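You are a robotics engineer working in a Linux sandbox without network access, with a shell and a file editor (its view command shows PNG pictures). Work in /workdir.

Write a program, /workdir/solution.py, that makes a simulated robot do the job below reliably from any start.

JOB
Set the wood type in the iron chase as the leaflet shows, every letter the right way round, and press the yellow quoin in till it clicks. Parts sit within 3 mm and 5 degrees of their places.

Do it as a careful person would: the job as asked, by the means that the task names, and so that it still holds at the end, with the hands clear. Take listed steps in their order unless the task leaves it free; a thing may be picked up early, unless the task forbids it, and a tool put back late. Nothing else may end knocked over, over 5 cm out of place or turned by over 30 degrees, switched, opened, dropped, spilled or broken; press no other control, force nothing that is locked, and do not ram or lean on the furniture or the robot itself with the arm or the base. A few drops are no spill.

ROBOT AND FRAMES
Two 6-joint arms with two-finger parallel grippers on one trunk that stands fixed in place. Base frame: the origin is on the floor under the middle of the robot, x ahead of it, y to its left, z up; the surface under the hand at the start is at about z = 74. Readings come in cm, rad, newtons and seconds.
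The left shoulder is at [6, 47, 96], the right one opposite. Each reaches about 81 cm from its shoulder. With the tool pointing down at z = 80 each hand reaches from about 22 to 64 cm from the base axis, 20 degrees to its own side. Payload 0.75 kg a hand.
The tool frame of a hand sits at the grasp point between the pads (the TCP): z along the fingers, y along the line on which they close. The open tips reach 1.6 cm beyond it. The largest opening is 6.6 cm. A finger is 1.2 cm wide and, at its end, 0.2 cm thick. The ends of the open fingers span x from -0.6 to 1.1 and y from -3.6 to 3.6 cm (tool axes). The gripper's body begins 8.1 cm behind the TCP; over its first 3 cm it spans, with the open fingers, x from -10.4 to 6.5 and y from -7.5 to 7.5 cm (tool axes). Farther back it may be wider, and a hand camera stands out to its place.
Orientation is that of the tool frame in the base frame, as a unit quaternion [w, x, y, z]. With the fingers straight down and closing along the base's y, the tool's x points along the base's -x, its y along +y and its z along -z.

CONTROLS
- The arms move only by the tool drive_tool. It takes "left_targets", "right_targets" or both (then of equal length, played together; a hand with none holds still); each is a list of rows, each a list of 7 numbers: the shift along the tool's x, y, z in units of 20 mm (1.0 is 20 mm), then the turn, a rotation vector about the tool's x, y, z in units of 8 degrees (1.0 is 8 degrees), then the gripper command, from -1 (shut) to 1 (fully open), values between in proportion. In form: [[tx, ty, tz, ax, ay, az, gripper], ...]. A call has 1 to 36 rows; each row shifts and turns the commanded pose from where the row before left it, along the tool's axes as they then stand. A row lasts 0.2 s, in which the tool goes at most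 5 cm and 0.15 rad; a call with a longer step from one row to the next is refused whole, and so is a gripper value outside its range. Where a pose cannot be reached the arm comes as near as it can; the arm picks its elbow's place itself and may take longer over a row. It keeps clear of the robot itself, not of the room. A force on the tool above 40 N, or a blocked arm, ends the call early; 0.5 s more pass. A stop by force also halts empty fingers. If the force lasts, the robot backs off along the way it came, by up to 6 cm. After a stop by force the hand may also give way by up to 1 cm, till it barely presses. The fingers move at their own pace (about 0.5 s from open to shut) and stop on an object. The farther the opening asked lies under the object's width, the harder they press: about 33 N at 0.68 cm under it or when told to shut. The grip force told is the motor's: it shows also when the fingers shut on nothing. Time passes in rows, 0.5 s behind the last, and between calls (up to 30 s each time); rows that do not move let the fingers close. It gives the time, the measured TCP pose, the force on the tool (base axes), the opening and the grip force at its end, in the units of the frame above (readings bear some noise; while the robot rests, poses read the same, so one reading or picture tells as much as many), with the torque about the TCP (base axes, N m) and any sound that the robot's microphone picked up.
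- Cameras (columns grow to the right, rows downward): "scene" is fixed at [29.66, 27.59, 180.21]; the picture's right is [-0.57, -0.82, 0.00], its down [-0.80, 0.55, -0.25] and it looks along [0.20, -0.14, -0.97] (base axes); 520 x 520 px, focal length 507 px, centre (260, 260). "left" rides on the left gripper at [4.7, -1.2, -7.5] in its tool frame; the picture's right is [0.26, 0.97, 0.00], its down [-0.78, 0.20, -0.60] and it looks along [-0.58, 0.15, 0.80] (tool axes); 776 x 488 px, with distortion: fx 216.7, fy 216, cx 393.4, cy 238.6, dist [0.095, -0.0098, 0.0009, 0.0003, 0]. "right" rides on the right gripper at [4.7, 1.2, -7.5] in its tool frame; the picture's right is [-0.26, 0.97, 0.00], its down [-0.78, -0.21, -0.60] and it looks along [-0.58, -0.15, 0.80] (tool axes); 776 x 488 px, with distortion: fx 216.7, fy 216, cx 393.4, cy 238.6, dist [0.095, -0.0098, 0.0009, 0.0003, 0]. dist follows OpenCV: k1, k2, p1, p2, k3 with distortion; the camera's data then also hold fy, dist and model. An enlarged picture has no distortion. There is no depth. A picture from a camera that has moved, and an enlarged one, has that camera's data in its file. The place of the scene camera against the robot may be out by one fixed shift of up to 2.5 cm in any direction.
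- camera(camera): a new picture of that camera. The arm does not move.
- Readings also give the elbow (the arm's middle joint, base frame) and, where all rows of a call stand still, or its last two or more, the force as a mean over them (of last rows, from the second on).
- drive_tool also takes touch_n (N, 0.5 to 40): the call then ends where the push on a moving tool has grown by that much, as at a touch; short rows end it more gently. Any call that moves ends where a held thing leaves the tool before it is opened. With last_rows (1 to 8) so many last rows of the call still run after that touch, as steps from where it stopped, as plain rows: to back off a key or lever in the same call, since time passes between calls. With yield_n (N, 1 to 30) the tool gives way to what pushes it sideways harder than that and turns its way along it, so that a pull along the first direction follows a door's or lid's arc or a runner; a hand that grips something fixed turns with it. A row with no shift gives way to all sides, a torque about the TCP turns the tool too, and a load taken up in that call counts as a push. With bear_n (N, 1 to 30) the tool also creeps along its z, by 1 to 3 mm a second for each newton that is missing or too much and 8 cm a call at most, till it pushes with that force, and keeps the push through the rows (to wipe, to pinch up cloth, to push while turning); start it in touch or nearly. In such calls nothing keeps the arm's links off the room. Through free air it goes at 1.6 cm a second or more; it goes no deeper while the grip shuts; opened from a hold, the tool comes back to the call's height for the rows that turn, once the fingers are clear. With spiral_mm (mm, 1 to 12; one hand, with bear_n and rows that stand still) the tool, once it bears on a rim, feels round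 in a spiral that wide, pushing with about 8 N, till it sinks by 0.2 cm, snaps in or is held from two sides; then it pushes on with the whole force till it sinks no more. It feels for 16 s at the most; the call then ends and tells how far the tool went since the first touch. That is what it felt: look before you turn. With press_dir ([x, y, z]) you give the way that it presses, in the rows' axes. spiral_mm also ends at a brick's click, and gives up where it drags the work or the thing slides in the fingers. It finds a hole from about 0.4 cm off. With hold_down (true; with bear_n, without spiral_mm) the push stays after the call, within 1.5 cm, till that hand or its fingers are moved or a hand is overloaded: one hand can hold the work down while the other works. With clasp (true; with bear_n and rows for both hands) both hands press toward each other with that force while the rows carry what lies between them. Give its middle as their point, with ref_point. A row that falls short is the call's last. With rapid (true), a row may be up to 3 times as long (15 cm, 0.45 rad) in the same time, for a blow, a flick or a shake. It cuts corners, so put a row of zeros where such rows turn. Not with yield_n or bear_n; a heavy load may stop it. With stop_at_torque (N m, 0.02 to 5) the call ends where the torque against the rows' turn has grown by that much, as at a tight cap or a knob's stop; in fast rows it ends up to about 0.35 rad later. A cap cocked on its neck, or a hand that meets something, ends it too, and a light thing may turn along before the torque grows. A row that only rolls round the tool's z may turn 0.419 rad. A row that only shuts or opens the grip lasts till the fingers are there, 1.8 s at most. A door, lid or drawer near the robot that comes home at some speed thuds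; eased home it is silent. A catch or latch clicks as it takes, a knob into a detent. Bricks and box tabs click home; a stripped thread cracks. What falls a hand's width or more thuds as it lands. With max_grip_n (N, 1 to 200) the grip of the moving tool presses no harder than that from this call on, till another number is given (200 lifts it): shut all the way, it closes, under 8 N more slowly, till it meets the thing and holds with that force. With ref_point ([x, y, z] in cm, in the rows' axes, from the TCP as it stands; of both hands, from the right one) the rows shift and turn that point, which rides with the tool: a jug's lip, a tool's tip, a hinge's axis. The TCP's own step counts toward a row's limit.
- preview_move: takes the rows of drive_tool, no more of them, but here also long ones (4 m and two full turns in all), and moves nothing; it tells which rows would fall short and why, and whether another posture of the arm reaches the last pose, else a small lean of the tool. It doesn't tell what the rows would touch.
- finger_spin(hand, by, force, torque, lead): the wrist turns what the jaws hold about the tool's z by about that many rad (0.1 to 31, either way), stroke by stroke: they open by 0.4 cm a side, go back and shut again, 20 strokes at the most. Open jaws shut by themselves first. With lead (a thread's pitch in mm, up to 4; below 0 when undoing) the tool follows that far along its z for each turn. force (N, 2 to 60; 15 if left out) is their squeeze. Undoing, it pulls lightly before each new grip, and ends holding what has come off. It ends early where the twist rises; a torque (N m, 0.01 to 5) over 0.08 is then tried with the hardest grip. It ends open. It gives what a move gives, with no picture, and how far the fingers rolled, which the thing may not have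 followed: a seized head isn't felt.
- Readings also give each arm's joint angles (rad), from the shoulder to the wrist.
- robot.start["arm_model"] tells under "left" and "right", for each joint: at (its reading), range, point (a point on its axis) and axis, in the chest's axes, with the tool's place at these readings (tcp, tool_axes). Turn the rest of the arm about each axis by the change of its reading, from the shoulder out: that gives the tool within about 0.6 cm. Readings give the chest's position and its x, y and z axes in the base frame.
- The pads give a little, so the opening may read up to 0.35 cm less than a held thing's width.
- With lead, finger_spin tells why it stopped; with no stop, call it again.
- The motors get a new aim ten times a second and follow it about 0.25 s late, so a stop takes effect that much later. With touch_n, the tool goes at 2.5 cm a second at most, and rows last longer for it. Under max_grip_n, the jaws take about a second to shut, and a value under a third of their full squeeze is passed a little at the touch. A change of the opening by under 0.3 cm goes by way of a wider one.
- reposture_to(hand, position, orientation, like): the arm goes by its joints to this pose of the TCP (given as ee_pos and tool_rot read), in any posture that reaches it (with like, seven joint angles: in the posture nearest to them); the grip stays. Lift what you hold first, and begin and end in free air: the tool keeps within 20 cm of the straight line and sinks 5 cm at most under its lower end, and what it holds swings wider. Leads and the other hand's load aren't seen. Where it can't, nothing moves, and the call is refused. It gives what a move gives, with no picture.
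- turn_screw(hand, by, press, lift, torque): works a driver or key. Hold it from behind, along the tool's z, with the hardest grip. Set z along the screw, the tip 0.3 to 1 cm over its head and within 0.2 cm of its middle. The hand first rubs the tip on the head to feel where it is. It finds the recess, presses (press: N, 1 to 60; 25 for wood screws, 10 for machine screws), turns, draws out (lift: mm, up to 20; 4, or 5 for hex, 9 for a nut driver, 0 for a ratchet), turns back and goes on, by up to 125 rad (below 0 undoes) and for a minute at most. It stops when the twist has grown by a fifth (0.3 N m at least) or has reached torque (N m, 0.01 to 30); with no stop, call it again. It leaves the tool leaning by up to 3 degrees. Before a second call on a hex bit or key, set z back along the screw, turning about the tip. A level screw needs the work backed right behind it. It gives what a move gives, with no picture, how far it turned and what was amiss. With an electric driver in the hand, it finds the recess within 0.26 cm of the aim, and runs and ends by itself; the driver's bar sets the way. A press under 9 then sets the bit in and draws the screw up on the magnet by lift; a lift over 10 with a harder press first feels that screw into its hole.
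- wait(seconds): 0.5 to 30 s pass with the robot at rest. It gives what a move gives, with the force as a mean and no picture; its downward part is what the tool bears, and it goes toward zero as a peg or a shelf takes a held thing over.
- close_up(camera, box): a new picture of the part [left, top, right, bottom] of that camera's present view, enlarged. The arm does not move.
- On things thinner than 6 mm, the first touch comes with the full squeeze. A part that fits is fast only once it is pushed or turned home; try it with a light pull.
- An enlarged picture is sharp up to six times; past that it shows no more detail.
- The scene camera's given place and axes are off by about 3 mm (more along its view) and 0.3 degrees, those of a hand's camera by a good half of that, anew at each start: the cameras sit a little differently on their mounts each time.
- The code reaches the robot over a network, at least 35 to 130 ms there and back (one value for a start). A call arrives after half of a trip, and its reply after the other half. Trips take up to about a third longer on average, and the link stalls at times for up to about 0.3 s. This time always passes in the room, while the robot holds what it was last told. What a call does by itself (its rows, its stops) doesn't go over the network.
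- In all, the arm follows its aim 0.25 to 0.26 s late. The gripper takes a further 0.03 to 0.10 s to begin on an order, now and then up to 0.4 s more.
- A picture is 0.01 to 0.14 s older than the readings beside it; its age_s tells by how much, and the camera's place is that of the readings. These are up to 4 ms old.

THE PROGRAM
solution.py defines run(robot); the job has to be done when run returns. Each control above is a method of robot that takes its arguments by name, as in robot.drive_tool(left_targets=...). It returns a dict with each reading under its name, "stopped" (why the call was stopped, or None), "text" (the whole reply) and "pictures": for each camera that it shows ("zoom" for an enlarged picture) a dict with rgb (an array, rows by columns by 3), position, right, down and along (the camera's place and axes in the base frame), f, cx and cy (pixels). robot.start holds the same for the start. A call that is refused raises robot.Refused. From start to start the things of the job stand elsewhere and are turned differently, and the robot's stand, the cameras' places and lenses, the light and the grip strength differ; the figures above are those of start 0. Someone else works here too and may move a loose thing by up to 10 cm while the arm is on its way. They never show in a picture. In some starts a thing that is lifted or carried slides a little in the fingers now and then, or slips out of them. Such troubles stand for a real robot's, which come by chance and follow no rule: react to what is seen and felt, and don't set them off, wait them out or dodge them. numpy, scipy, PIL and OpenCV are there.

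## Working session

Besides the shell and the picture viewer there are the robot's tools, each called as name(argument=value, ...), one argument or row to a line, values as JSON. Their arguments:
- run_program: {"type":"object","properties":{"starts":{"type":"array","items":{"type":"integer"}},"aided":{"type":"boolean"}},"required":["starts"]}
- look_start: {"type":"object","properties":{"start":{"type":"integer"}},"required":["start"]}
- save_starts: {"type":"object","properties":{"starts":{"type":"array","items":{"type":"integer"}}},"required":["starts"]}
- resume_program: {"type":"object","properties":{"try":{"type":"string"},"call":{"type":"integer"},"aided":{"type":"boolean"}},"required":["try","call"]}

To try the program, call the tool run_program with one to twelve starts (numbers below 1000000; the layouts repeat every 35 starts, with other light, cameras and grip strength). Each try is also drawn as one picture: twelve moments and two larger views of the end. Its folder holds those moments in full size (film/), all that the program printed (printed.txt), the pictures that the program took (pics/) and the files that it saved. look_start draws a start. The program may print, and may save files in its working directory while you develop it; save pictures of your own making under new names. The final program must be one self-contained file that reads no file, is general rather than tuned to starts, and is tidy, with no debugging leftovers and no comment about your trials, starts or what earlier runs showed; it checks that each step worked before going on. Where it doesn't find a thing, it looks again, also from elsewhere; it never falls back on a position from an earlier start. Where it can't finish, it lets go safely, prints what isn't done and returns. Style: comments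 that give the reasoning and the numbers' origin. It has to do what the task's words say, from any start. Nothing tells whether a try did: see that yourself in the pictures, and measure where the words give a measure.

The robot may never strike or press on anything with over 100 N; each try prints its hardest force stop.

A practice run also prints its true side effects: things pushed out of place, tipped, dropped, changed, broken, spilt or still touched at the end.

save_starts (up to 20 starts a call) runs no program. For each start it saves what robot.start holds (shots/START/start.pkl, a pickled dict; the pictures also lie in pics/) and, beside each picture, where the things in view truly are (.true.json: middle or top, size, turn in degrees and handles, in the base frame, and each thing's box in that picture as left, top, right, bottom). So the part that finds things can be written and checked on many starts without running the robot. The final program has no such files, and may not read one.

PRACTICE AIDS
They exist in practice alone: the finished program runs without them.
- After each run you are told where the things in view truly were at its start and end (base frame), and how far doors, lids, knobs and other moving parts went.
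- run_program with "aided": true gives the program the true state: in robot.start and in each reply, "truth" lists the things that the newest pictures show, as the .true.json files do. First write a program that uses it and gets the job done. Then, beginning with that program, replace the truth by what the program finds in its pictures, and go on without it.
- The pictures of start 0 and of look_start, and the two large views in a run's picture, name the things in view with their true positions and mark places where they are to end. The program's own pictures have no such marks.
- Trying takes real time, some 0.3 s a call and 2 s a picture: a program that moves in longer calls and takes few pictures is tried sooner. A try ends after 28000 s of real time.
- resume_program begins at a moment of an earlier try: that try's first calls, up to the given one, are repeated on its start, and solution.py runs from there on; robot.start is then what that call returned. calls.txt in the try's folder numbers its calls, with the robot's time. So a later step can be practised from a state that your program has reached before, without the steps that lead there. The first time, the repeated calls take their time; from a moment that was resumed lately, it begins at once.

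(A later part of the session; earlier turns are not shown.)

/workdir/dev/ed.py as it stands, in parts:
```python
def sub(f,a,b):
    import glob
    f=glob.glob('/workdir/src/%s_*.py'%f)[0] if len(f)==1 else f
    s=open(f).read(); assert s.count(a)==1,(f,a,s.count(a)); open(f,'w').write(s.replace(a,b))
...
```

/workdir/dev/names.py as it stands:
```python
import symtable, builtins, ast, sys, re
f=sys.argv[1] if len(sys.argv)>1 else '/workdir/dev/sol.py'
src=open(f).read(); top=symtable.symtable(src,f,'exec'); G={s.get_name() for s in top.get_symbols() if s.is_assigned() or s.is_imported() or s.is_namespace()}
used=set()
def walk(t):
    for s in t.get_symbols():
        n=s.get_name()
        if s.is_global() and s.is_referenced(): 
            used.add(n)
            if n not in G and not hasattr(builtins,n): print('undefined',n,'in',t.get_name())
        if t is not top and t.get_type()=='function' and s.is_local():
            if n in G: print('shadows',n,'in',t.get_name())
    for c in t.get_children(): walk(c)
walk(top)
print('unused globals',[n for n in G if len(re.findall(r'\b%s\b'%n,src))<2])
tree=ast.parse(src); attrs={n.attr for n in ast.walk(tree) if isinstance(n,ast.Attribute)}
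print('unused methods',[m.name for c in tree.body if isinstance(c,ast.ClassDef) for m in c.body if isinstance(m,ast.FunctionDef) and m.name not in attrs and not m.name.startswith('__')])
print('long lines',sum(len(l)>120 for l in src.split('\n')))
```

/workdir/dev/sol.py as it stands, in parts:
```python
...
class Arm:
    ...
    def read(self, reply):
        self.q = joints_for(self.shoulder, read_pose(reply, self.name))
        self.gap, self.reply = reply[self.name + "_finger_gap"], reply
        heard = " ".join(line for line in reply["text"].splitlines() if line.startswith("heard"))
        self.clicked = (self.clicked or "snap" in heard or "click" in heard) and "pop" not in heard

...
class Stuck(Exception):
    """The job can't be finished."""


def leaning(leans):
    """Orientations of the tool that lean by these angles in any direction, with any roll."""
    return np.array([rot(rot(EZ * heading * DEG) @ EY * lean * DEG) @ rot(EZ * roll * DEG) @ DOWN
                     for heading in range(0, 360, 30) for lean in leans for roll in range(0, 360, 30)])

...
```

```bash
cd /workdir; cp solution.py dev/final_046.py; cat build.sh; ls src; cat dev/ed.py; grep -n "except Setback" src/*.py; for f in src/[a-z]_*.py; do echo "$f: $(tail -c 60 $f | od -c | tail -3 | head -2 | tr -s ' ' | tr '\n' ' ')"; head -c 30 $f | head -2; done
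```

```text
#!/bin/bash
cd /workdir; cat src/[a-z]_*.py > dev/sol.py
a_geometry.py
b_things.py
c_vision.py
d_search.py
e_kinematics.py
f_arm.py
g_scene.py
h_planner.py
i_job.py
def sub(f,a,b):
    import glob
    f=glob.glob('/workdir/src/%s_*.py'%f)[0] if len(f)==1 else f
    s=open(f).read(); assert s.count(a)==1,(f,a,s.count(a)); open(f,'w').write(s.replace(a,b))
def cut(f,a,b,new):
    """replaces from the start of a up to (not including) b"""
    import glob
    f=glob.glob('/workdir/src/%s_*.py'%f)[0] if len(f)==1 else f
    s=open(f).read(); assert s.count(a)==1,(f,a,s.count(a)); i=s.index(a); j=s.index(b,i+1) if b else len(s); open(f,'w').write(s[:i]+new+s[j:])
src/i_job.py:480:            except Setback as reason:
src/i_job.py:498:            except Setback:
src/a_geometry.py: 0000040 + n p . m i n i m u m ( d . m 0000060 a x ( - 1 ) , 0 ) \n \n 
"""Sets the wood type in the isrc/b_things.py: 0000040 0 i f o n _ b o a r d e l 0000060 s e T A B L E _ Z \n \n 

# ===========================src/c_vision.py: 0000040 b e s t [ 1 ] \n r e t 0000060 u r n b e s t [ 0 ] \n 

# ===========================src/d_search.py: 0000040 , k e y = l a m b d a k :  0000060 - i m a g e [ k ] ) \n \n 

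# ===========================src/e_kinematics.py: 0000040 i d d l e , c a r r i e r s  0000060 i n m a s s e s ) \n \n 

# ===========================src/f_arm.py: 0000040 w ( [ s e l f . f i x e d _ p o 0000060 s e ( * G A T E ) ] ) \n 

# ===========================src/g_scene.py: 0000040 i f t , 0 . 0 5 * * 2 * 0000060 n p . e y e ( 3 ) ) \n 

# ===========================src/h_planner.py: 0000040 E ) ] ) \n r e t 0000060 u r n b e s t [ 1 ] \n 

# ===========================src/i_job.py: 0000040 n d t h e q u o i n h a s 0000060 c l i c k e d . " ) \n 

# ===========================
```

```bash
cd /workdir/dev; python3 - <<'E'
from ed import *
import glob
sub('i','''    """The job can't be finished."""

''','''    """The job can't be finished."""


# A fit to a picture that shows next to nothing can fail outright, which is also a reason to look again.
TROUBLES = (Setback, ValueError, cv2.error)

''')
sub('i','except Setback as reason:','except TROUBLES as reason:')
sub('i','except Setback:','except TROUBLES:')
fs=sorted(glob.glob('/workdir/src/[a-z]_*.py'))
for f in fs[:-1]:
    s=open(f).read().rstrip('\n')+'\n\n'
    open(f,'w').write(s)
E
cd /workdir; ./build.sh; cp dev/sol.py solution.py; diff dev/final_046.py solution.py; python3 dev/names.py | tail -3; python3 -c "import solution"; rm -rf __pycache__
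```

```text
672a673
> 
1327a1329
> 
1682a1685
> 
1994a1998
> 
2008a2013,2016
> # A fit to a picture that shows next to nothing can fail outright, which is also a reason to look again.
> TROUBLES = (Setback, ValueError, cv2.error)
> 
> 
2473c2481
<             except Setback as reason:
---
>             except TROUBLES as reason:
2491c2499
<             except Setback:
---
>             except TROUBLES:
unused globals []
unused methods []
long lines 0
```

run_program(
  starts=[262,263,264,265,266,267,268,269,270,271,272,273],
)

```text
start 262: the program ran to its end; ended at 1026 s after 527 calls; force stops 0; side effects: none; picture: runs/047_start262/film.png
truly, at the start (base frame, cm): letter m block middle [51.9, -19.2, 76.1], turned -154.0 degrees; letter e block middle [62.1, 1.0, 75.2], turned 19.0 degrees; letter r block middle [55.5, 45.8, 75.2], turned 33.0 degrees; letter r block middle [52.7, -35.2, 75.2], turned -64.0 degrees; letter y block middle [34.8, 29.1, 76.1], turned -30.0 degrees; spacing strip middle [34.6, -6.3, 75.5], turned 90.0 degrees; star ornament middle [61.7, -4.8, 75.6], turned 28.0 degrees; letter a block middle [32.7, -32.1, 75.2], turned 164.0 degrees; letter n block middle [54.7, -24.9, 76.1], turned 103.0 degrees; letter d block middle [60.2, 19.1, 75.9], turned -45.0 degrees; star ornament middle [44.2, 29.4, 76.1], turned 128.0 degrees; spacing strip middle [38.4, -22.9, 75.5], turned -180.0 degrees; letter b block middle [38.2, 38.7, 75.7], turned 36.0 degrees; letter r block middle [65.5, -18.3, 75.2], turned 57.0 degrees; letter i block middle [61.4, 9.0, 75.2], turned -27.0 degrees; letter g block middle [47.1, 22.6, 76.1], turned 122.0 degrees
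truly, at the end (base frame, cm): letter m block middle [54.1, -0.7, 76.4], turned -90.0 degrees; letter e block middle [54.1, 2.9, 76.4], turned -90.0 degrees; letter r block middle [43.9, 1.5, 76.4], turned -90.0 degrees; letter r block middle [54.1, 8.7, 76.4], turned -90.0 degrees; letter y block middle [54.1, 11.9, 76.4], turned -90.0 degrees; spacing strip middle [51.5, 5.3, 75.8], turned 90.0 degrees; star ornament middle [49.0, -1.2, 76.4], turned 0.0 degrees; letter a block middle [49.0, 2.3, 76.4], turned -90.0 degrees; letter n block middle [49.0, 5.7, 76.4], turned -90.0 degrees; letter d block middle [49.0, 8.7, 76.4], turned -90.0 degrees; star ornament middle [49.0, 11.8, 76.4], turned 90.0 degrees; spacing strip middle [46.4, 5.4, 75.8], turned -90.0 degrees; letter b block middle [43.9, -1.4, 76.4], turned -90.0 degrees; letter r block middle [54.1, 5.7, 76.4], turned -90.0 degrees; letter i block middle [43.9, 3.8, 76.4], turned -90.0 degrees; letter g block middle [43.9, 6.2, 76.4], turned -90.0 degrees
Setback: the fingers didn't get down beside N
Done: the type is set and the quoin has clicked.

start 263: the program ran to its end; ended at 1059 s after 580 calls; force stops 0; side effects: none; picture: runs/047_start263/film.png
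truly, at the start (base frame, cm): letter m block middle [44.9, -1.8, 76.1], turned 122.0 degrees; letter e block middle [64.8, 11.8, 75.2], turned 137.0 degrees; letter r block middle [60.7, 43.7, 75.7], turned -122.0 degrees; letter r block middle [37.7, -13.7, 76.1], turned 89.0 degrees; letter y block middle [64.9, 23.3, 75.2], turned 159.0 degrees; spacing strip middle [31.5, 37.0, 75.5], turned -90.0 degrees; star ornament middle [59.1, -6.4, 76.1], turned 5.0 degrees; letter a block middle [64.3, 4.9, 75.2], turned 43.0 degrees; letter n block middle [36.6, 1.5, 76.1], turned -69.0 degrees; letter d block middle [35.7, 54.5, 75.2], turned -128.0 degrees; star ornament middle [45.6, 36.7, 76.1], turned 19.0 degrees; spacing strip middle [31.5, -6.0, 75.5], turned -90.0 degrees; letter b block middle [38.4, 33.8, 76.1], turned -48.0 degrees; letter r block middle [54.4, -15.9, 76.1], turned -76.0 degrees; letter i block middle [55.3, 36.2, 76.1], turned -164.0 degrees; letter g block middle [49.1, 53.9, 75.2], turned 127.0 degrees
truly, at the end (base frame, cm): letter m block middle [54.1, 9.3, 76.4], turned -90.0 degrees; letter e block middle [54.1, 12.9, 76.4], turned -90.0 degrees; letter r block middle [54.1, 15.7, 76.4], turned -90.0 degrees; letter r block middle [54.1, 18.8, 76.4], turned -90.0 degrees; letter y block middle [54.1, 22.0, 76.4], turned -90.0 degrees; spacing strip middle [51.5, 15.3, 75.8], turned 90.0 degrees; star ornament middle [49.0, 21.9, 76.4], turned 0.0 degrees; letter a block middle [49.0, 12.3, 76.4], turned -90.0 degrees; letter n block middle [49.0, 15.7, 76.4], turned 90.0 degrees; letter d block middle [49.0, 18.7, 76.4], turned -90.0 degrees; star ornament middle [49.0, 8.8, 76.4], turned 0.0 degrees; spacing strip middle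 [46.4, 15.3, 75.8], turned -90.0 degrees; letter b block middle [43.9, 8.6, 76.4], turned -90.0 degrees; letter r block middle [43.9, 11.5, 76.4], turned -90.0 degrees; letter i block middle [43.9, 13.8, 76.4], turned -90.0 degrees; letter g block middle [43.9, 16.2, 76.4], turned -90.0 degrees
Setback: the fingers didn't get down beside Y
Setback: the fingers didn't get down beside strip
Done: the type is set and the quoin has clicked.

start 264: the program ran to its end; ended at 1162 s after 597 calls; force stops 0; side effects: none; picture: runs/047_start264/film.png
truly, at the start (base frame, cm): letter m block middle [35.3, -15.4, 76.1], turned -52.0 degrees; letter e block middle [54.6, -12.0, 76.1], turned -3.0 degrees; letter r block middle [61.0, 25.5, 75.7], turned 55.0 degrees; letter r block middle [46.1, -34.1, 75.2], turned -95.0 degrees; letter y block middle [46.9, 20.9, 76.1], turned -27.0 degrees; spacing strip middle [31.6, 33.9, 75.5], turned 106.0 degrees; star ornament middle [48.4, -25.4, 76.1], turned 142.0 degrees; letter a block middle [47.6, -11.0, 76.1], turned 52.0 degrees; letter n block middle [39.7, -32.6, 75.2], turned 101.0 degrees; letter d block middle [61.7, -0.6, 75.5], turned -135.0 degrees; star ornament middle [61.1, 15.7, 75.7], turned -79.0 degrees; spacing strip middle [34.3, -29.3, 75.3], turned 87.0 degrees; letter b block middle [39.0, 40.8, 75.2], turned 148.0 degrees; letter r block middle [59.4, -11.8, 76.1], turned -32.0 degrees; letter i block middle [34.3, 18.3, 76.1], turned 93.0 degrees; letter g block middle [61.5, 33.0, 75.6], turned -53.0 degrees
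truly, at the end (base frame, cm): letter m block middle [54.1, -0.7, 76.4], turned -90.0 degrees; letter e block middle [54.1, 2.9, 76.4], turned -90.0 degrees; letter r block middle [54.1, 8.7, 76.4], turned -90.0 degrees; letter r block middle [43.9, 1.5, 76.4], turned -90.0 degrees; letter y block middle [54.1, 11.9, 76.4], turned -90.0 degrees; spacing strip middle [51.5, 5.3, 75.8], turned -90.0 degrees; star ornament middle [49.0, 11.8, 76.4], turned 90.0 degrees; letter a block middle [49.0, 2.3, 76.4], turned -90.0 degrees; letter n block middle [49.0, 5.7, 76.4], turned -90.0 degrees; letter d block middle [49.0, 8.7, 76.4], turned -90.0 degrees; star ornament middle [49.0, -1.2, 76.4], turned -180.0 degrees; spacing strip middle [46.4, 5.4, 75.8], turned -90.0 degrees; letter b block middle [43.9, -1.4, 76.4], turned -90.0 degrees; letter r block middle [54.1, 5.7, 76.4], turned -90.0 degrees; letter i block middle [43.9, 3.8, 76.4], turned -90.0 degrees; letter g block middle [43.9, 6.2, 76.4], turned -90.0 degrees
Setback: the fingers didn't get down beside *
Setback: the fingers didn't get down beside *
Done: the type is set and the quoin has clicked.

start 265: the program ran to its end; ended at 682 s after 351 calls; force stops 0; side effects: none; picture: runs/047_start265/film.png
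truly, at the start (base frame, cm): letter e block middle [38.1, -17.3, 76.1], turned 25.0 degrees; letter r block middle [44.6, 28.9, 76.1], turned -69.0 degrees; letter r block middle [45.6, -26.0, 76.1], turned -130.0 degrees; letter y block middle [58.5, -6.8, 75.2], turned 2.0 degrees; spacing strip middle [26.5, 22.0, 75.5], turned -90.0 degrees; star ornament middle [50.6, -33.4, 75.6], turned 167.0 degrees; letter a block middle [35.0, -40.6, 75.2], turned -39.0 degrees; letter n block middle [45.0, -39.4, 75.2], turned 33.0 degrees; letter d block middle [54.2, 18.6, 76.1], turned 153.0 degrees; star ornament middle [42.1, 22.1, 76.1], turned 145.0 degrees; spacing strip middle [26.5, -21.0, 75.5], turned -90.0 degrees; letter b block middle [54.0, 25.7, 76.1], turned 92.0 degrees; letter r block middle [52.3, -26.3, 76.1], turned -40.0 degrees; letter i block middle [56.5, 9.1, 74.8], turned -16.0 degrees; letter g block middle [38.8, 33.5, 75.8], turned 156.0 degrees; letter h block middle [22.9, -35.6, 75.2], turned 105.0 degrees
truly, at the end (base frame, cm): letter m block middle [49.0, -5.4, 76.4], turned -90.0 degrees; letter e block middle [49.0, -1.8, 76.4], turned -90.0 degrees; letter r block middle [44.6, 28.9, 76.1], turned -69.0 degrees; letter r block middle [49.0, 4.0, 76.4], turned -90.0 degrees; letter y block middle [49.0, 7.2, 76.4], turned -90.0 degrees; spacing strip middle [23.5, 22.2, 75.5], turned -90.0 degrees; star ornament middle [43.9, -5.9, 76.4], turned 0.0 degrees; letter a block middle [43.9, -2.4, 76.4], turned -90.0 degrees; letter n block middle [43.9, 1.0, 76.4], turned 90.0 degrees; letter d block middle [43.7, 4.0, 76.4], turned -90.0 degrees; star ornament middle [43.8, 7.1, 76.4], turned -90.0 degrees; spacing strip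 middle [46.5, 0.6, 75.8], turned 90.0 degrees; letter b block middle [54.0, 25.8, 76.1], turned 93.0 degrees; letter r block middle [49.0, 1.0, 76.4], turned -90.0 degrees; letter i block middle [56.5, 9.1, 74.8], turned -16.0 degrees; letter g block middle [38.8, 33.6, 75.8], turned 157.0 degrees
Setback: strip has slipped out
Setback: stopped in row 1 (left hand): the held thing left the tool; the commanded pose is now the measured one
Giving up: no grasp was found for strip
Not done: strip (step 5 of the leaflet) isn't seen at its place; T (step 6 of the leaflet) isn't seen at its place; H (step 6 of the leaflet) isn't seen at its place; G (step 6 of the leaflet) isn't seen at its place; I (step 6 of the leaflet) isn't seen at its place; R (step 6 of the leaflet) isn't seen at its place; B (step 6 of the leaflet) isn't seen at its place; quoin (step 7 of the leaflet) isn't seen at its place; the quoin hasn't clicked

start 266: the program ran to its end; ended at 1032 s after 536 calls; force stops 0; side effects: none; picture: runs/047_start266/film.png
truly, at the start (base frame, cm): letter m block middle [36.8, 0.1, 76.1], turned -66.0 degrees; letter e block middle [40.4, -23.1, 75.2], turned 126.0 degrees; letter r block middle [61.1, 23.9, 75.7], turned -143.0 degrees; letter r block middle [51.2, -12.8, 76.1], turned -26.0 degrees; letter y block middle [61.6, 8.3, 75.6], turned -51.0 degrees; spacing strip middle [40.4, 46.5, 75.5], turned -90.0 degrees; star ornament middle [61.3, 0.8, 75.6], turned 75.0 degrees; letter a block middle [66.1, -12.9, 75.2], turned -97.0 degrees; letter n block middle [41.6, -12.0, 76.1], turned -65.0 degrees; letter d block middle [50.6, 29.4, 76.1], turned 58.0 degrees; star ornament middle [30.3, 43.6, 76.1], turned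 -153.0 degrees; spacing strip middle [29.8, -11.0, 75.5], turned -81.0 degrees; letter b block middle [31.1, 5.3, 76.1], turned -166.0 degrees; letter r block middle [43.8, 30.4, 76.1], turned 102.0 degrees; letter i block middle [59.0, 35.8, 76.1], turned 63.0 degrees; letter g block middle [51.4, 52.5, 75.2], turned -3.0 degrees
truly, at the end (base frame, cm): letter m block middle [54.1, 9.4, 76.4], turned -90.0 degrees; letter e block middle [54.1, 12.9, 76.4], turned -90.0 degrees; letter r block middle [54.0, 18.8, 76.4], turned -90.0 degrees; letter r block middle [43.9, 11.6, 76.4], turned -90.0 degrees; letter y block middle [54.0, 22.0, 76.4], turned -90.0 degrees; spacing strip middle [51.5, 15.4, 75.8], turned 90.0 degrees; star ornament middle [49.0, 8.9, 76.4], turned -90.0 degrees; letter a block middle [49.0, 12.4, 76.4], turned -90.0 degrees; letter n block middle [48.9, 15.8, 76.4], turned -90.0 degrees; letter d block middle [48.9, 18.8, 76.4], turned -90.0 degrees; star ornament middle [48.9, 21.9, 76.4], turned -180.0 degrees; spacing strip middle [46.4, 15.4, 75.8], turned -90.0 degrees; letter b block middle [43.9, 8.6, 76.4], turned -90.0 degrees; letter r block middle [54.0, 15.8, 76.4], turned -90.0 degrees; letter i block middle [43.8, 13.9, 76.4], turned -90.0 degrees; letter g block middle [43.8, 16.2, 76.4], turned -90.0 degrees
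Done: the type is set and the quoin has clicked.

start 267: the program ran to its end; ended at 1024 s after 558 calls; force stops 0; side effects: none; picture: runs/047_start267/film.png
truly, at the start (base frame, cm): letter m block middle [54.8, -25.4, 76.1], turned -17.0 degrees; letter e block middle [49.6, -21.6, 76.1], turned 179.0 degrees; letter r block middle [61.4, 5.8, 75.6], turned -13.0 degrees; letter r block middle [37.6, -21.8, 76.1], turned -91.0 degrees; letter y block middle [65.4, 30.8, 75.2], turned -46.0 degrees; spacing strip middle [31.2, 32.7, 75.5], turned 73.0 degrees; star ornament middle [37.5, -10.5, 76.1], turned -82.0 degrees; letter a block middle [57.4, -16.8, 76.1], turned -12.0 degrees; letter n block middle [45.0, -7.7, 76.1], turned 28.0 degrees; letter d block middle [46.7, 45.2, 75.2], turned -158.0 degrees; star ornament middle [53.3, 31.8, 76.1], turned 79.0 degrees; spacing strip middle [31.0, -22.6, 75.5], turned -105.0 degrees; letter b block middle [47.5, 39.4, 75.6], turned -51.0 degrees; letter r block middle [52.2, -10.6, 76.1], turned 79.0 degrees; letter i block middle [39.7, 29.2, 76.1], turned 51.0 degrees; letter g block middle [40.3, 36.4, 76.1], turned -140.0 degrees
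truly, at the end (base frame, cm): letter m block middle [54.1, -0.6, 76.4], turned -90.0 degrees; letter e block middle [54.1, 2.9, 76.4], turned -90.0 degrees; letter r block middle [54.1, 5.8, 76.4], turned -90.0 degrees; letter r block middle [43.8, 1.6, 76.4], turned -90.0 degrees; letter y block middle [54.1, 12.0, 76.4], turned -90.0 degrees; spacing strip middle [51.5, 5.4, 75.8], turned 90.0 degrees; star ornament middle [49.0, -1.1, 76.4], turned -90.0 degrees; letter a block middle [49.0, 2.4, 76.4], turned -90.0 degrees; letter n block middle [49.0, 5.8, 76.4], turned 90.0 degrees; letter d block middle [49.0, 8.8, 76.4], turned -90.0 degrees; star ornament middle [49.0, 12.0, 76.4], turned 0.0 degrees; spacing strip middle [46.4, 5.4, 75.8], turned 90.0 degrees; letter b block middle [43.8, -1.4, 76.4], turned -90.0 degrees; letter r block middle [54.1, 8.8, 76.4], turned -90.0 degrees; letter i block middle [43.9, 3.9, 76.4], turned -90.0 degrees; letter g block middle [43.9, 6.2, 76.4], turned -90.0 degrees
Done: the type is set and the quoin has clicked.

start 268: the program ran to its end; ended at 1048 s after 549 calls; force stops 0; side effects: none; picture: runs/047_start268/film.png
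truly, at the start (base frame, cm): letter m block middle [52.1, -18.5, 76.1], turned 135.0 degrees; letter e block middle [61.2, -16.9, 75.6], turned 131.0 degrees; letter r block middle [63.8, -3.8, 75.2], turned 13.0 degrees; letter r block middle [38.0, -20.7, 76.1], turned 38.0 degrees; letter y block middle [53.7, 25.5, 76.1], turned 118.0 degrees; spacing strip middle [35.4, 21.5, 75.5], turned -22.0 degrees; star ornament middle [41.6, -39.3, 75.2], turned -171.0 degrees; letter a block middle [54.6, -30.0, 76.1], turned 111.0 degrees; letter n block middle [54.2, -36.4, 76.1], turned 90.0 degrees; letter d block middle [34.9, 35.2, 75.2], turned -152.0 degrees; star ornament middle [68.2, 20.4, 75.2], turned -15.0 degrees; spacing strip middle [31.5, -26.0, 75.5], turned -90.0 degrees; letter b block middle [36.6, 12.7, 76.1], turned 69.0 degrees; letter r block middle [35.8, -15.4, 76.1], turned -92.0 degrees; letter i block middle [47.4, 22.2, 76.1], turned -3.0 degrees; letter g block middle [60.2, 14.8, 75.8], turned 85.0 degrees
truly, at the end (base frame, cm): letter m block middle [54.3, -10.3, 76.4], turned -89.0 degrees; letter e block middle [54.3, -6.7, 76.4], turned -89.0 degrees; letter r block middle [44.1, -8.3, 76.4], turned -89.0 degrees; letter r block middle [54.2, -3.9, 76.4], turned -89.0 degrees; letter y block middle [54.2, 2.3, 76.4], turned -89.0 degrees; spacing strip middle [46.6, -4.4, 75.8], turned 91.0 degrees; star ornament middle [49.2, -10.9, 76.4], turned 1.0 degrees; letter a block middle [49.2, -7.3, 76.4], turned -89.0 degrees; letter n block middle [49.1, -3.9, 76.4], turned 91.0 degrees; letter d block middle [49.1, -0.9, 76.4], turned -89.0 degrees; star ornament middle [49.1, 2.2, 76.4], turned 1.0 degrees; spacing strip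 middle [51.7, -4.4, 75.8], turned -89.0 degrees; letter b block middle [44.1, -11.3, 76.4], turned -89.0 degrees; letter r block middle [54.2, -0.9, 76.4], turned -89.0 degrees; letter i block middle [44.1, -5.9, 76.4], turned 91.0 degrees; letter g block middle [44.0, -3.6, 76.4], turned -89.0 degrees
Setback: the fingers didn't get down beside E
Setback: the fingers didn't get down beside I
Done: the type is set and the quoin has clicked.

start 269: the program ran to its end; ended at 1181 s after 565 calls; force stops 0; side effects: none; picture: runs/047_start269/film.png
truly, at the start (base frame, cm): letter m block middle [43.8, -34.4, 75.2], turned 14.0 degrees; letter e block middle [60.6, -21.3, 75.7], turned 90.0 degrees; letter r block middle [44.1, 25.8, 76.1], turned 94.0 degrees; letter r block middle [38.6, -12.7, 76.1], turned -5.0 degrees; letter y block middle [56.2, -13.1, 76.1], turned -19.0 degrees; spacing strip middle [35.6, 0.7, 75.5], turned 84.0 degrees; star ornament middle [68.0, -17.6, 75.2], turned -12.0 degrees; letter a block middle [45.8, -17.1, 76.1], turned -31.0 degrees; letter n block middle [54.8, -27.7, 75.7], turned -69.0 degrees; letter d block middle [63.6, 19.2, 75.2], turned 179.0 degrees; star ornament middle [64.8, 10.3, 75.2], turned 151.0 degrees; spacing strip middle [31.5, -16.0, 75.5], turned -90.0 degrees; letter b block middle [31.8, 12.5, 76.1], turned 17.0 degrees; letter r block middle [46.6, -24.2, 76.1], turned 138.0 degrees; letter i block middle [58.6, -8.1, 76.1], turned -82.0 degrees; letter g block middle [59.0, 32.5, 76.1], turned -3.0 degrees
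truly, at the end (base frame, cm): letter m block middle [54.0, -0.7, 76.4], turned -90.0 degrees; letter e block middle [54.0, 2.9, 76.4], turned -90.0 degrees; letter r block middle [54.0, 8.7, 76.4], turned -90.0 degrees; letter r block middle [54.0, 5.7, 76.4], turned -90.0 degrees; letter y block middle [54.0, 12.0, 76.4], turned -90.0 degrees; spacing strip middle [51.5, 5.4, 75.8], turned 90.0 degrees; star ornament middle [48.9, 12.0, 76.4], turned 90.0 degrees; letter a block middle [48.9, 2.3, 76.4], turned -90.0 degrees; letter n block middle [48.9, 5.7, 76.4], turned 90.0 degrees; letter d block middle [48.9, 8.7, 76.4], turned -90.0 degrees; star ornament middle [48.9, -1.2, 76.4], turned -180.0 degrees; spacing strip middle [46.4, 5.3, 75.8], turned -90.0 degrees; letter b block middle [43.8, -1.4, 76.4], turned -90.0 degrees; letter r block middle [43.8, 1.5, 76.4], turned -90.0 degrees; letter i block middle [43.8, 3.8, 76.4], turned 90.0 degrees; letter g block middle [43.8, 6.2, 76.4], turned -90.0 degrees
Done: the type is set and the quoin has clicked.

start 270: the program ran to its end; ended at 1069 s after 541 calls; force stops 0; side effects: none; picture: runs/047_start270/film.png
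truly, at the start (base frame, cm): letter m block middle [34.7, -3.3, 76.1], turned 84.0 degrees; letter e block middle [39.6, -9.5, 76.1], turned -79.0 degrees; letter r block middle [50.1, 38.4, 76.1], turned 13.0 degrees; letter r block middle [45.8, -5.0, 76.1], turned -105.0 degrees; letter y block middle [60.9, 9.4, 75.7], turned 62.0 degrees; spacing strip middle [31.5, 37.0, 75.5], turned -90.0 degrees; star ornament middle [60.4, -3.9, 75.8], turned 140.0 degrees; letter a block middle [47.9, -18.8, 75.6], turned -128.0 degrees; letter n block middle [38.4, -22.7, 75.2], turned 41.0 degrees; letter d block middle [36.3, 42.9, 76.1], turned -13.0 degrees; star ornament middle [55.8, 31.7, 76.1], turned 95.0 degrees; spacing strip middle [30.7, -18.0, 75.4], turned 78.0 degrees; letter b block middle [41.9, 29.8, 76.1], turned -156.0 degrees; letter r block middle [51.7, 0.8, 76.1], turned 127.0 degrees; letter i block middle [63.7, 26.5, 75.2], turned 120.0 degrees; letter g block middle [49.5, 54.7, 75.2], turned 130.0 degrees
truly, at the end (base frame, cm): letter m block middle [54.1, 9.3, 76.4], turned -90.0 degrees; letter e block middle [54.1, 12.9, 76.4], turned -90.0 degrees; letter r block middle [43.9, 11.5, 76.4], turned -90.0 degrees; letter r block middle [54.1, 18.7, 76.4], turned -90.0 degrees; letter y block middle [54.1, 21.9, 76.4], turned -90.0 degrees; spacing strip middle [51.5, 15.4, 75.8], turned 90.0 degrees; star ornament middle [49.0, 21.8, 76.4], turned -90.0 degrees; letter a block middle [49.0, 12.3, 76.4], turned -90.0 degrees; letter n block middle [49.0, 15.7, 76.4], turned -90.0 degrees; letter d block middle [49.0, 18.7, 76.4], turned -90.0 degrees; star ornament middle [49.0, 8.8, 76.4], turned 90.0 degrees; spacing strip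 middle [46.4, 15.3, 75.8], turned 90.0 degrees; letter b block middle [43.9, 8.6, 76.4], turned -90.0 degrees; letter r block middle [54.1, 15.7, 76.4], turned -90.0 degrees; letter i block middle [43.9, 13.8, 76.4], turned 90.0 degrees; letter g block middle [43.9, 16.2, 76.4], turned -90.0 degrees
Done: the type is set and the quoin has clicked.

start 271: the program ran to its end; ended at 893 s after 500 calls; force stops 0; side effects: none; picture: runs/047_start271/film.png
truly, at the start (base frame, cm): letter m block middle [48.4, -29.5, 76.1], turned -103.0 degrees; letter e block middle [40.0, -37.1, 75.2], turned -53.0 degrees; letter r block middle [55.9, 4.5, 75.6], turned 6.0 degrees; letter r block middle [34.9, -13.9, 76.1], turned -109.0 degrees; letter y block middle [45.8, 21.7, 76.1], turned 133.0 degrees; spacing strip middle [26.5, 22.0, 75.5], turned -90.0 degrees; star ornament middle [39.6, -29.1, 76.1], turned 88.0 degrees; letter a block middle [46.4, -39.7, 75.2], turned 112.0 degrees; letter n block middle [39.7, -23.7, 76.1], turned -59.0 degrees; letter d block middle [52.9, 32.3, 76.1], turned 94.0 degrees; star ornament middle [58.6, 16.1, 75.2], turned -111.0 degrees; spacing strip middle [26.5, -21.0, 75.5], turned -90.0 degrees; letter b block middle [47.2, 29.3, 76.1], turned -64.0 degrees; letter r block middle [55.6, -27.5, 75.7], turned -92.0 degrees; letter i block middle [52.4, 38.8, 75.2], turned 74.0 degrees; letter g block middle [31.1, 37.5, 75.2], turned -115.0 degrees
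truly, at the end (base frame, cm): letter m block middle [49.0, -5.4, 76.4], turned -90.0 degrees; letter e block middle [49.0, -1.8, 76.4], turned -90.0 degrees; letter r block middle [49.0, 4.1, 76.4], turned -90.0 degrees; letter r block middle [49.0, 1.1, 76.4], turned -90.0 degrees; letter y block middle [49.0, 7.2, 76.4], turned -90.0 degrees; spacing strip middle [46.5, 0.6, 75.8], turned -90.0 degrees; star ornament middle [43.9, -5.9, 76.4], turned 90.0 degrees; letter a block middle [43.9, -2.4, 76.4], turned -90.0 degrees; letter n block middle [43.9, 1.1, 76.4], turned -90.0 degrees; letter d block middle [43.9, 4.1, 76.4], turned -90.0 degrees; star ornament middle [43.9, 7.2, 76.4], turned -90.0 degrees; spacing strip middle [41.4, 0.6, 75.8], turned -90.0 degrees; letter b block middle [38.8, -6.2, 76.4], turned -90.0 degrees; letter r block middle [38.8, -3.2, 76.4], turned -90.0 degrees; letter i block middle [38.8, -0.9, 76.4], turned -90.0 degrees; letter g block middle [38.8, 1.4, 76.4], turned -90.0 degrees
Setback: stopped in row 6 (left hand): the held thing left the tool; the commanded pose is now the measured one
Setback: stopped in row 6 (right hand): the held thing left the tool; the commanded pose is now the measured one
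Done: the type is set and the quoin has clicked.

start 272: the program ran to its end; ended at 1000 s after 534 calls; force stops 0; side effects: none; picture: runs/047_start272/film.png
truly, at the start (base frame, cm): letter m block middle [54.7, -28.6, 75.6], turned -29.0 degrees; letter e block middle [41.4, -24.9, 76.1], turned -36.0 degrees; letter r block middle [44.5, 44.7, 75.2], turned -72.0 degrees; letter r block middle [47.9, -32.1, 75.2], turned -150.0 degrees; letter y block middle [60.8, -10.3, 75.7], turned -65.0 degrees; spacing strip middle [31.5, 27.0, 75.5], turned -90.0 degrees; star ornament middle [44.9, -8.1, 76.1], turned -104.0 degrees; letter a block middle [47.1, -23.1, 76.1], turned 153.0 degrees; letter n block middle [63.3, -16.2, 75.2], turned 5.0 degrees; letter d block middle [56.1, 37.0, 76.1], turned -49.0 degrees; star ornament middle [48.7, 30.9, 76.1], turned 176.0 degrees; spacing strip middle [31.5, -16.0, 75.5], turned -90.0 degrees; letter b block middle [61.0, 21.4, 75.7], turned -74.0 degrees; letter r block middle [39.5, -36.0, 75.2], turned 116.0 degrees; letter i block middle [45.1, 24.8, 76.1], turned -74.0 degrees; letter g block middle [29.9, 43.3, 75.2], turned 31.0 degrees
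truly, at the end (base frame, cm): letter m block middle [54.1, -0.7, 76.4], turned -90.0 degrees; letter e block middle [54.1, 2.9, 76.4], turned -90.0 degrees; letter r block middle [54.1, 8.7, 76.4], turned -90.0 degrees; letter r block middle [54.1, 5.7, 76.4], turned -90.0 degrees; letter y block middle [54.1, 11.9, 76.4], turned -90.0 degrees; spacing strip middle [51.5, 5.3, 75.8], turned 90.0 degrees; star ornament middle [49.0, -1.2, 76.4], turned -90.0 degrees; letter a block middle [49.0, 2.3, 76.4], turned -90.0 degrees; letter n block middle [49.0, 5.7, 76.4], turned 90.0 degrees; letter d block middle [49.0, 8.7, 76.4], turned -90.0 degrees; star ornament middle [49.0, 11.9, 76.4], turned -180.0 degrees; spacing strip middle [46.4, 5.3, 75.8], turned -90.0 degrees; letter b block middle [43.9, -1.5, 76.4], turned -90.0 degrees; letter r block middle [43.9, 1.5, 76.4], turned -90.0 degrees; letter i block middle [43.9, 3.8, 76.4], turned 90.0 degrees; letter g block middle [43.9, 6.1, 76.4], turned -90.0 degrees
Setback: the fingers didn't get down beside R
Done: the type is set and the quoin has clicked.

start 273: the program ran to its end; ended at 984 s after 542 calls; force stops 0; side effects: none; picture: runs/047_start273/film.png
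truly, at the start (base frame, cm): letter m block middle [61.5, 10.6, 75.6], turned 70.0 degrees; letter e block middle [63.1, 23.9, 75.2], turned -23.0 degrees; letter r block middle [30.6, 52.7, 75.2], turned -158.0 degrees; letter r block middle [51.9, 1.9, 76.1], turned 156.0 degrees; letter y block middle [56.1, 30.7, 76.1], turned -14.0 degrees; spacing strip middle [31.5, 37.0, 75.5], turned -90.0 degrees; star ornament middle [44.7, -13.0, 76.1], turned 119.0 degrees; letter a block middle [51.0, -11.6, 76.1], turned 76.0 degrees; letter n block middle [62.7, -8.0, 75.2], turned 171.0 degrees; letter d block middle [55.5, 42.7, 76.1], turned -1.0 degrees; star ornament middle [62.4, 36.9, 75.2], turned 94.0 degrees; spacing strip middle [32.6, -17.6, 75.4], turned 103.0 degrees; letter b block middle [62.3, 17.7, 75.2], turned 101.0 degrees; letter r block middle [30.9, 2.1, 76.1], turned 10.0 degrees; letter i block middle [55.2, 50.1, 75.2], turned 141.0 degrees; letter g block middle [29.0, 10.4, 76.1], turned -179.0 degrees
truly, at the end (base frame, cm): letter m block middle [54.1, 9.3, 76.4], turned -90.0 degrees; letter e block middle [54.1, 12.8, 76.4], turned -90.0 degrees; letter r block middle [43.9, 11.5, 76.4], turned -90.0 degrees; letter r block middle [54.1, 15.7, 76.4], turned -90.0 degrees; letter y block middle [54.1, 21.8, 76.4], turned -90.0 degrees; spacing strip middle [51.6, 15.3, 75.8], turned -90.0 degrees; star ornament middle [49.0, 21.8, 76.4], turned 90.0 degrees; letter a block middle [49.0, 12.3, 76.4], turned -90.0 degrees; letter n block middle [49.0, 15.7, 76.4], turned -90.0 degrees; letter d block middle [49.0, 18.7, 76.4], turned -90.0 degrees; star ornament middle [49.0, 8.8, 76.4], turned -90.0 degrees; spacing strip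 middle [46.5, 15.3, 75.8], turned 90.0 degrees; letter b block middle [43.9, 8.5, 76.4], turned -90.0 degrees; letter r block middle [54.1, 18.7, 76.4], turned -90.0 degrees; letter i block middle [43.9, 13.8, 76.4], turned 90.0 degrees; letter g block middle [43.9, 16.2, 76.4], turned -90.0 degrees
Done: the type is set and the quoin has clicked.
```

```bash
cd /workdir; cmp solution.py dev/sol.py && cp solution.py dev/final_047.py; tail -45 runs/047_start265/calls.txt | tr '\n' ';'; echo; ls runs/047_start265/pics | grep png | tail -30 | tr '\n' ' '; cat /tmp/mont.py; cat dev/wrapper.py; ls dev
```

```text
307 610.8 s drive_tool;308 613.4 s drive_tool;309 616.4 s drive_tool;310 616.6 s close_up;311 617.7 s drive_tool;312 620.1 s drive_tool;313 621.1 s drive_tool;314 622.1 s drive_tool;315 624.1 s drive_tool;316 624.2 s close_up;317 625.1 s drive_tool;318 626.1 s drive_tool;319 627.0 s reposture_to;320 630.0 s drive_tool;321 632.8 s drive_tool;322 632.9 s camera;323 633.1 s close_up;324 633.2 s close_up;325 633.4 s close_up;326 633.7 s close_up;327 633.9 s close_up;328 634.1 s close_up;329 634.9 s close_up;330 637.9 s drive_tool;331 642.5 s drive_tool;332 642.6 s close_up;333 652.1 s drive_tool;334 656.1 s drive_tool;335 656.2 s close_up;336 665.3 s drive_tool;337 666.1 s drive_tool;338 668.9 s drive_tool;339 669.0 s camera;340 669.2 s close_up;341 669.4 s close_up;342 669.6 s close_up;343 669.9 s close_up;344 670.2 s close_up;345 670.4 s close_up;346 670.5 s close_up;347 673.3 s drive_tool;348 676.4 s drive_tool;349 676.4 s close_up;350 679.6 s drive_tool;351 682.4 s drive_tool;
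307_zoom.png 309_zoom.png 316_zoom.png 318_zoom.png 325_zoom.png 327_zoom.png 333_zoom.png 336_zoom.png 346_zoom.png 352_zoom.png 358_zoom.png 364_scene.png 365_zoom.png 366_zoom.png 367_zoom.png 368_zoom.png 369_zoom.png 370_zoom.png 371_zoom.png 374_zoom.png 377_zoom.png 382_scene.png 383_zoom.png 384_zoom.png 385_zoom.png 386_zoom.png 387_zoom.png 388_zoom.png 389_zoom.png 392_zoom.png import sys,glob,re
from PIL import Image, ImageDraw
d,lo,hi=sys.argv[1],int(sys.argv[2]),int(sys.argv[3]); W=int(sys.argv[4]) if len(sys.argv)>4 else 400
fs=sorted([(int(f.split('/')[-1].split('_')[0]),f) for f in glob.glob(d+'/pics/*.png')])
fs=[(n,f) for n,f in fs if lo<=n<=hi and not f.endswith('scene.png')]
cols=1600//W; H=int(W*0.7)
o=Image.new('RGB',(cols*W,((len(fs)+cols-1)//cols)*H))
for k,(n,f) in enumerate(fs):
    im=Image.open(f).convert('RGB'); im.thumbnail((W,H)); ImageDraw.Draw(im).text((3,3),str(n),fill=(255,255,0)); o.paste(im,((k%cols)*W,(k//cols)*H))
o.save('/tmp/a.png'); print(len(fs))
import sys; sys.path.insert(0,'/workdir/dev')
import os; os.environ['OMP_NUM_THREADS']='1'
import importlib
def run(robot): importlib.import_module(open('/workdir/dev/which').read().strip()).run(robot)
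__pycache__
a1.py
a2.py
a3.py
a4.py
b1.py
b2.py
bases.pkl
cfg.json
collect.py
du.py
e2.py
e3.py
e4.py
e5.py
ed.py
ends.py
fake.py
final_033.py
final_036.py
final_037.py
final_041.py
final_046.py
final_047.py
g1.py
g2.py
g3.py
g4.py
glyph_raw.pkl
hooks.py
hv.pkl
hv2.pkl
lg
lib.py
m1.py
m2.py
m3.py
names.py
ov
p1.py
parts.pkl
prev.pkl
shapes.pkl
sol.py
static.pkl
static2.pkl
static3.pkl
sv.py
t1.py
t2.py
t3.py
t4.py
t5.py
t6.py
t7.py
t8.py
t9.py
tau.pkl
util.py
v1.py
v2.py
v3.py
v4.py
v5.py
vis.py
which
wrapper.py
wrapper_current.py
x1.py
x2.py
x3.py
x4.py
x5.py
x6.py
x7.py
x8.py
y1.py
z1.py
z2.py
z3.py
z4.py
```

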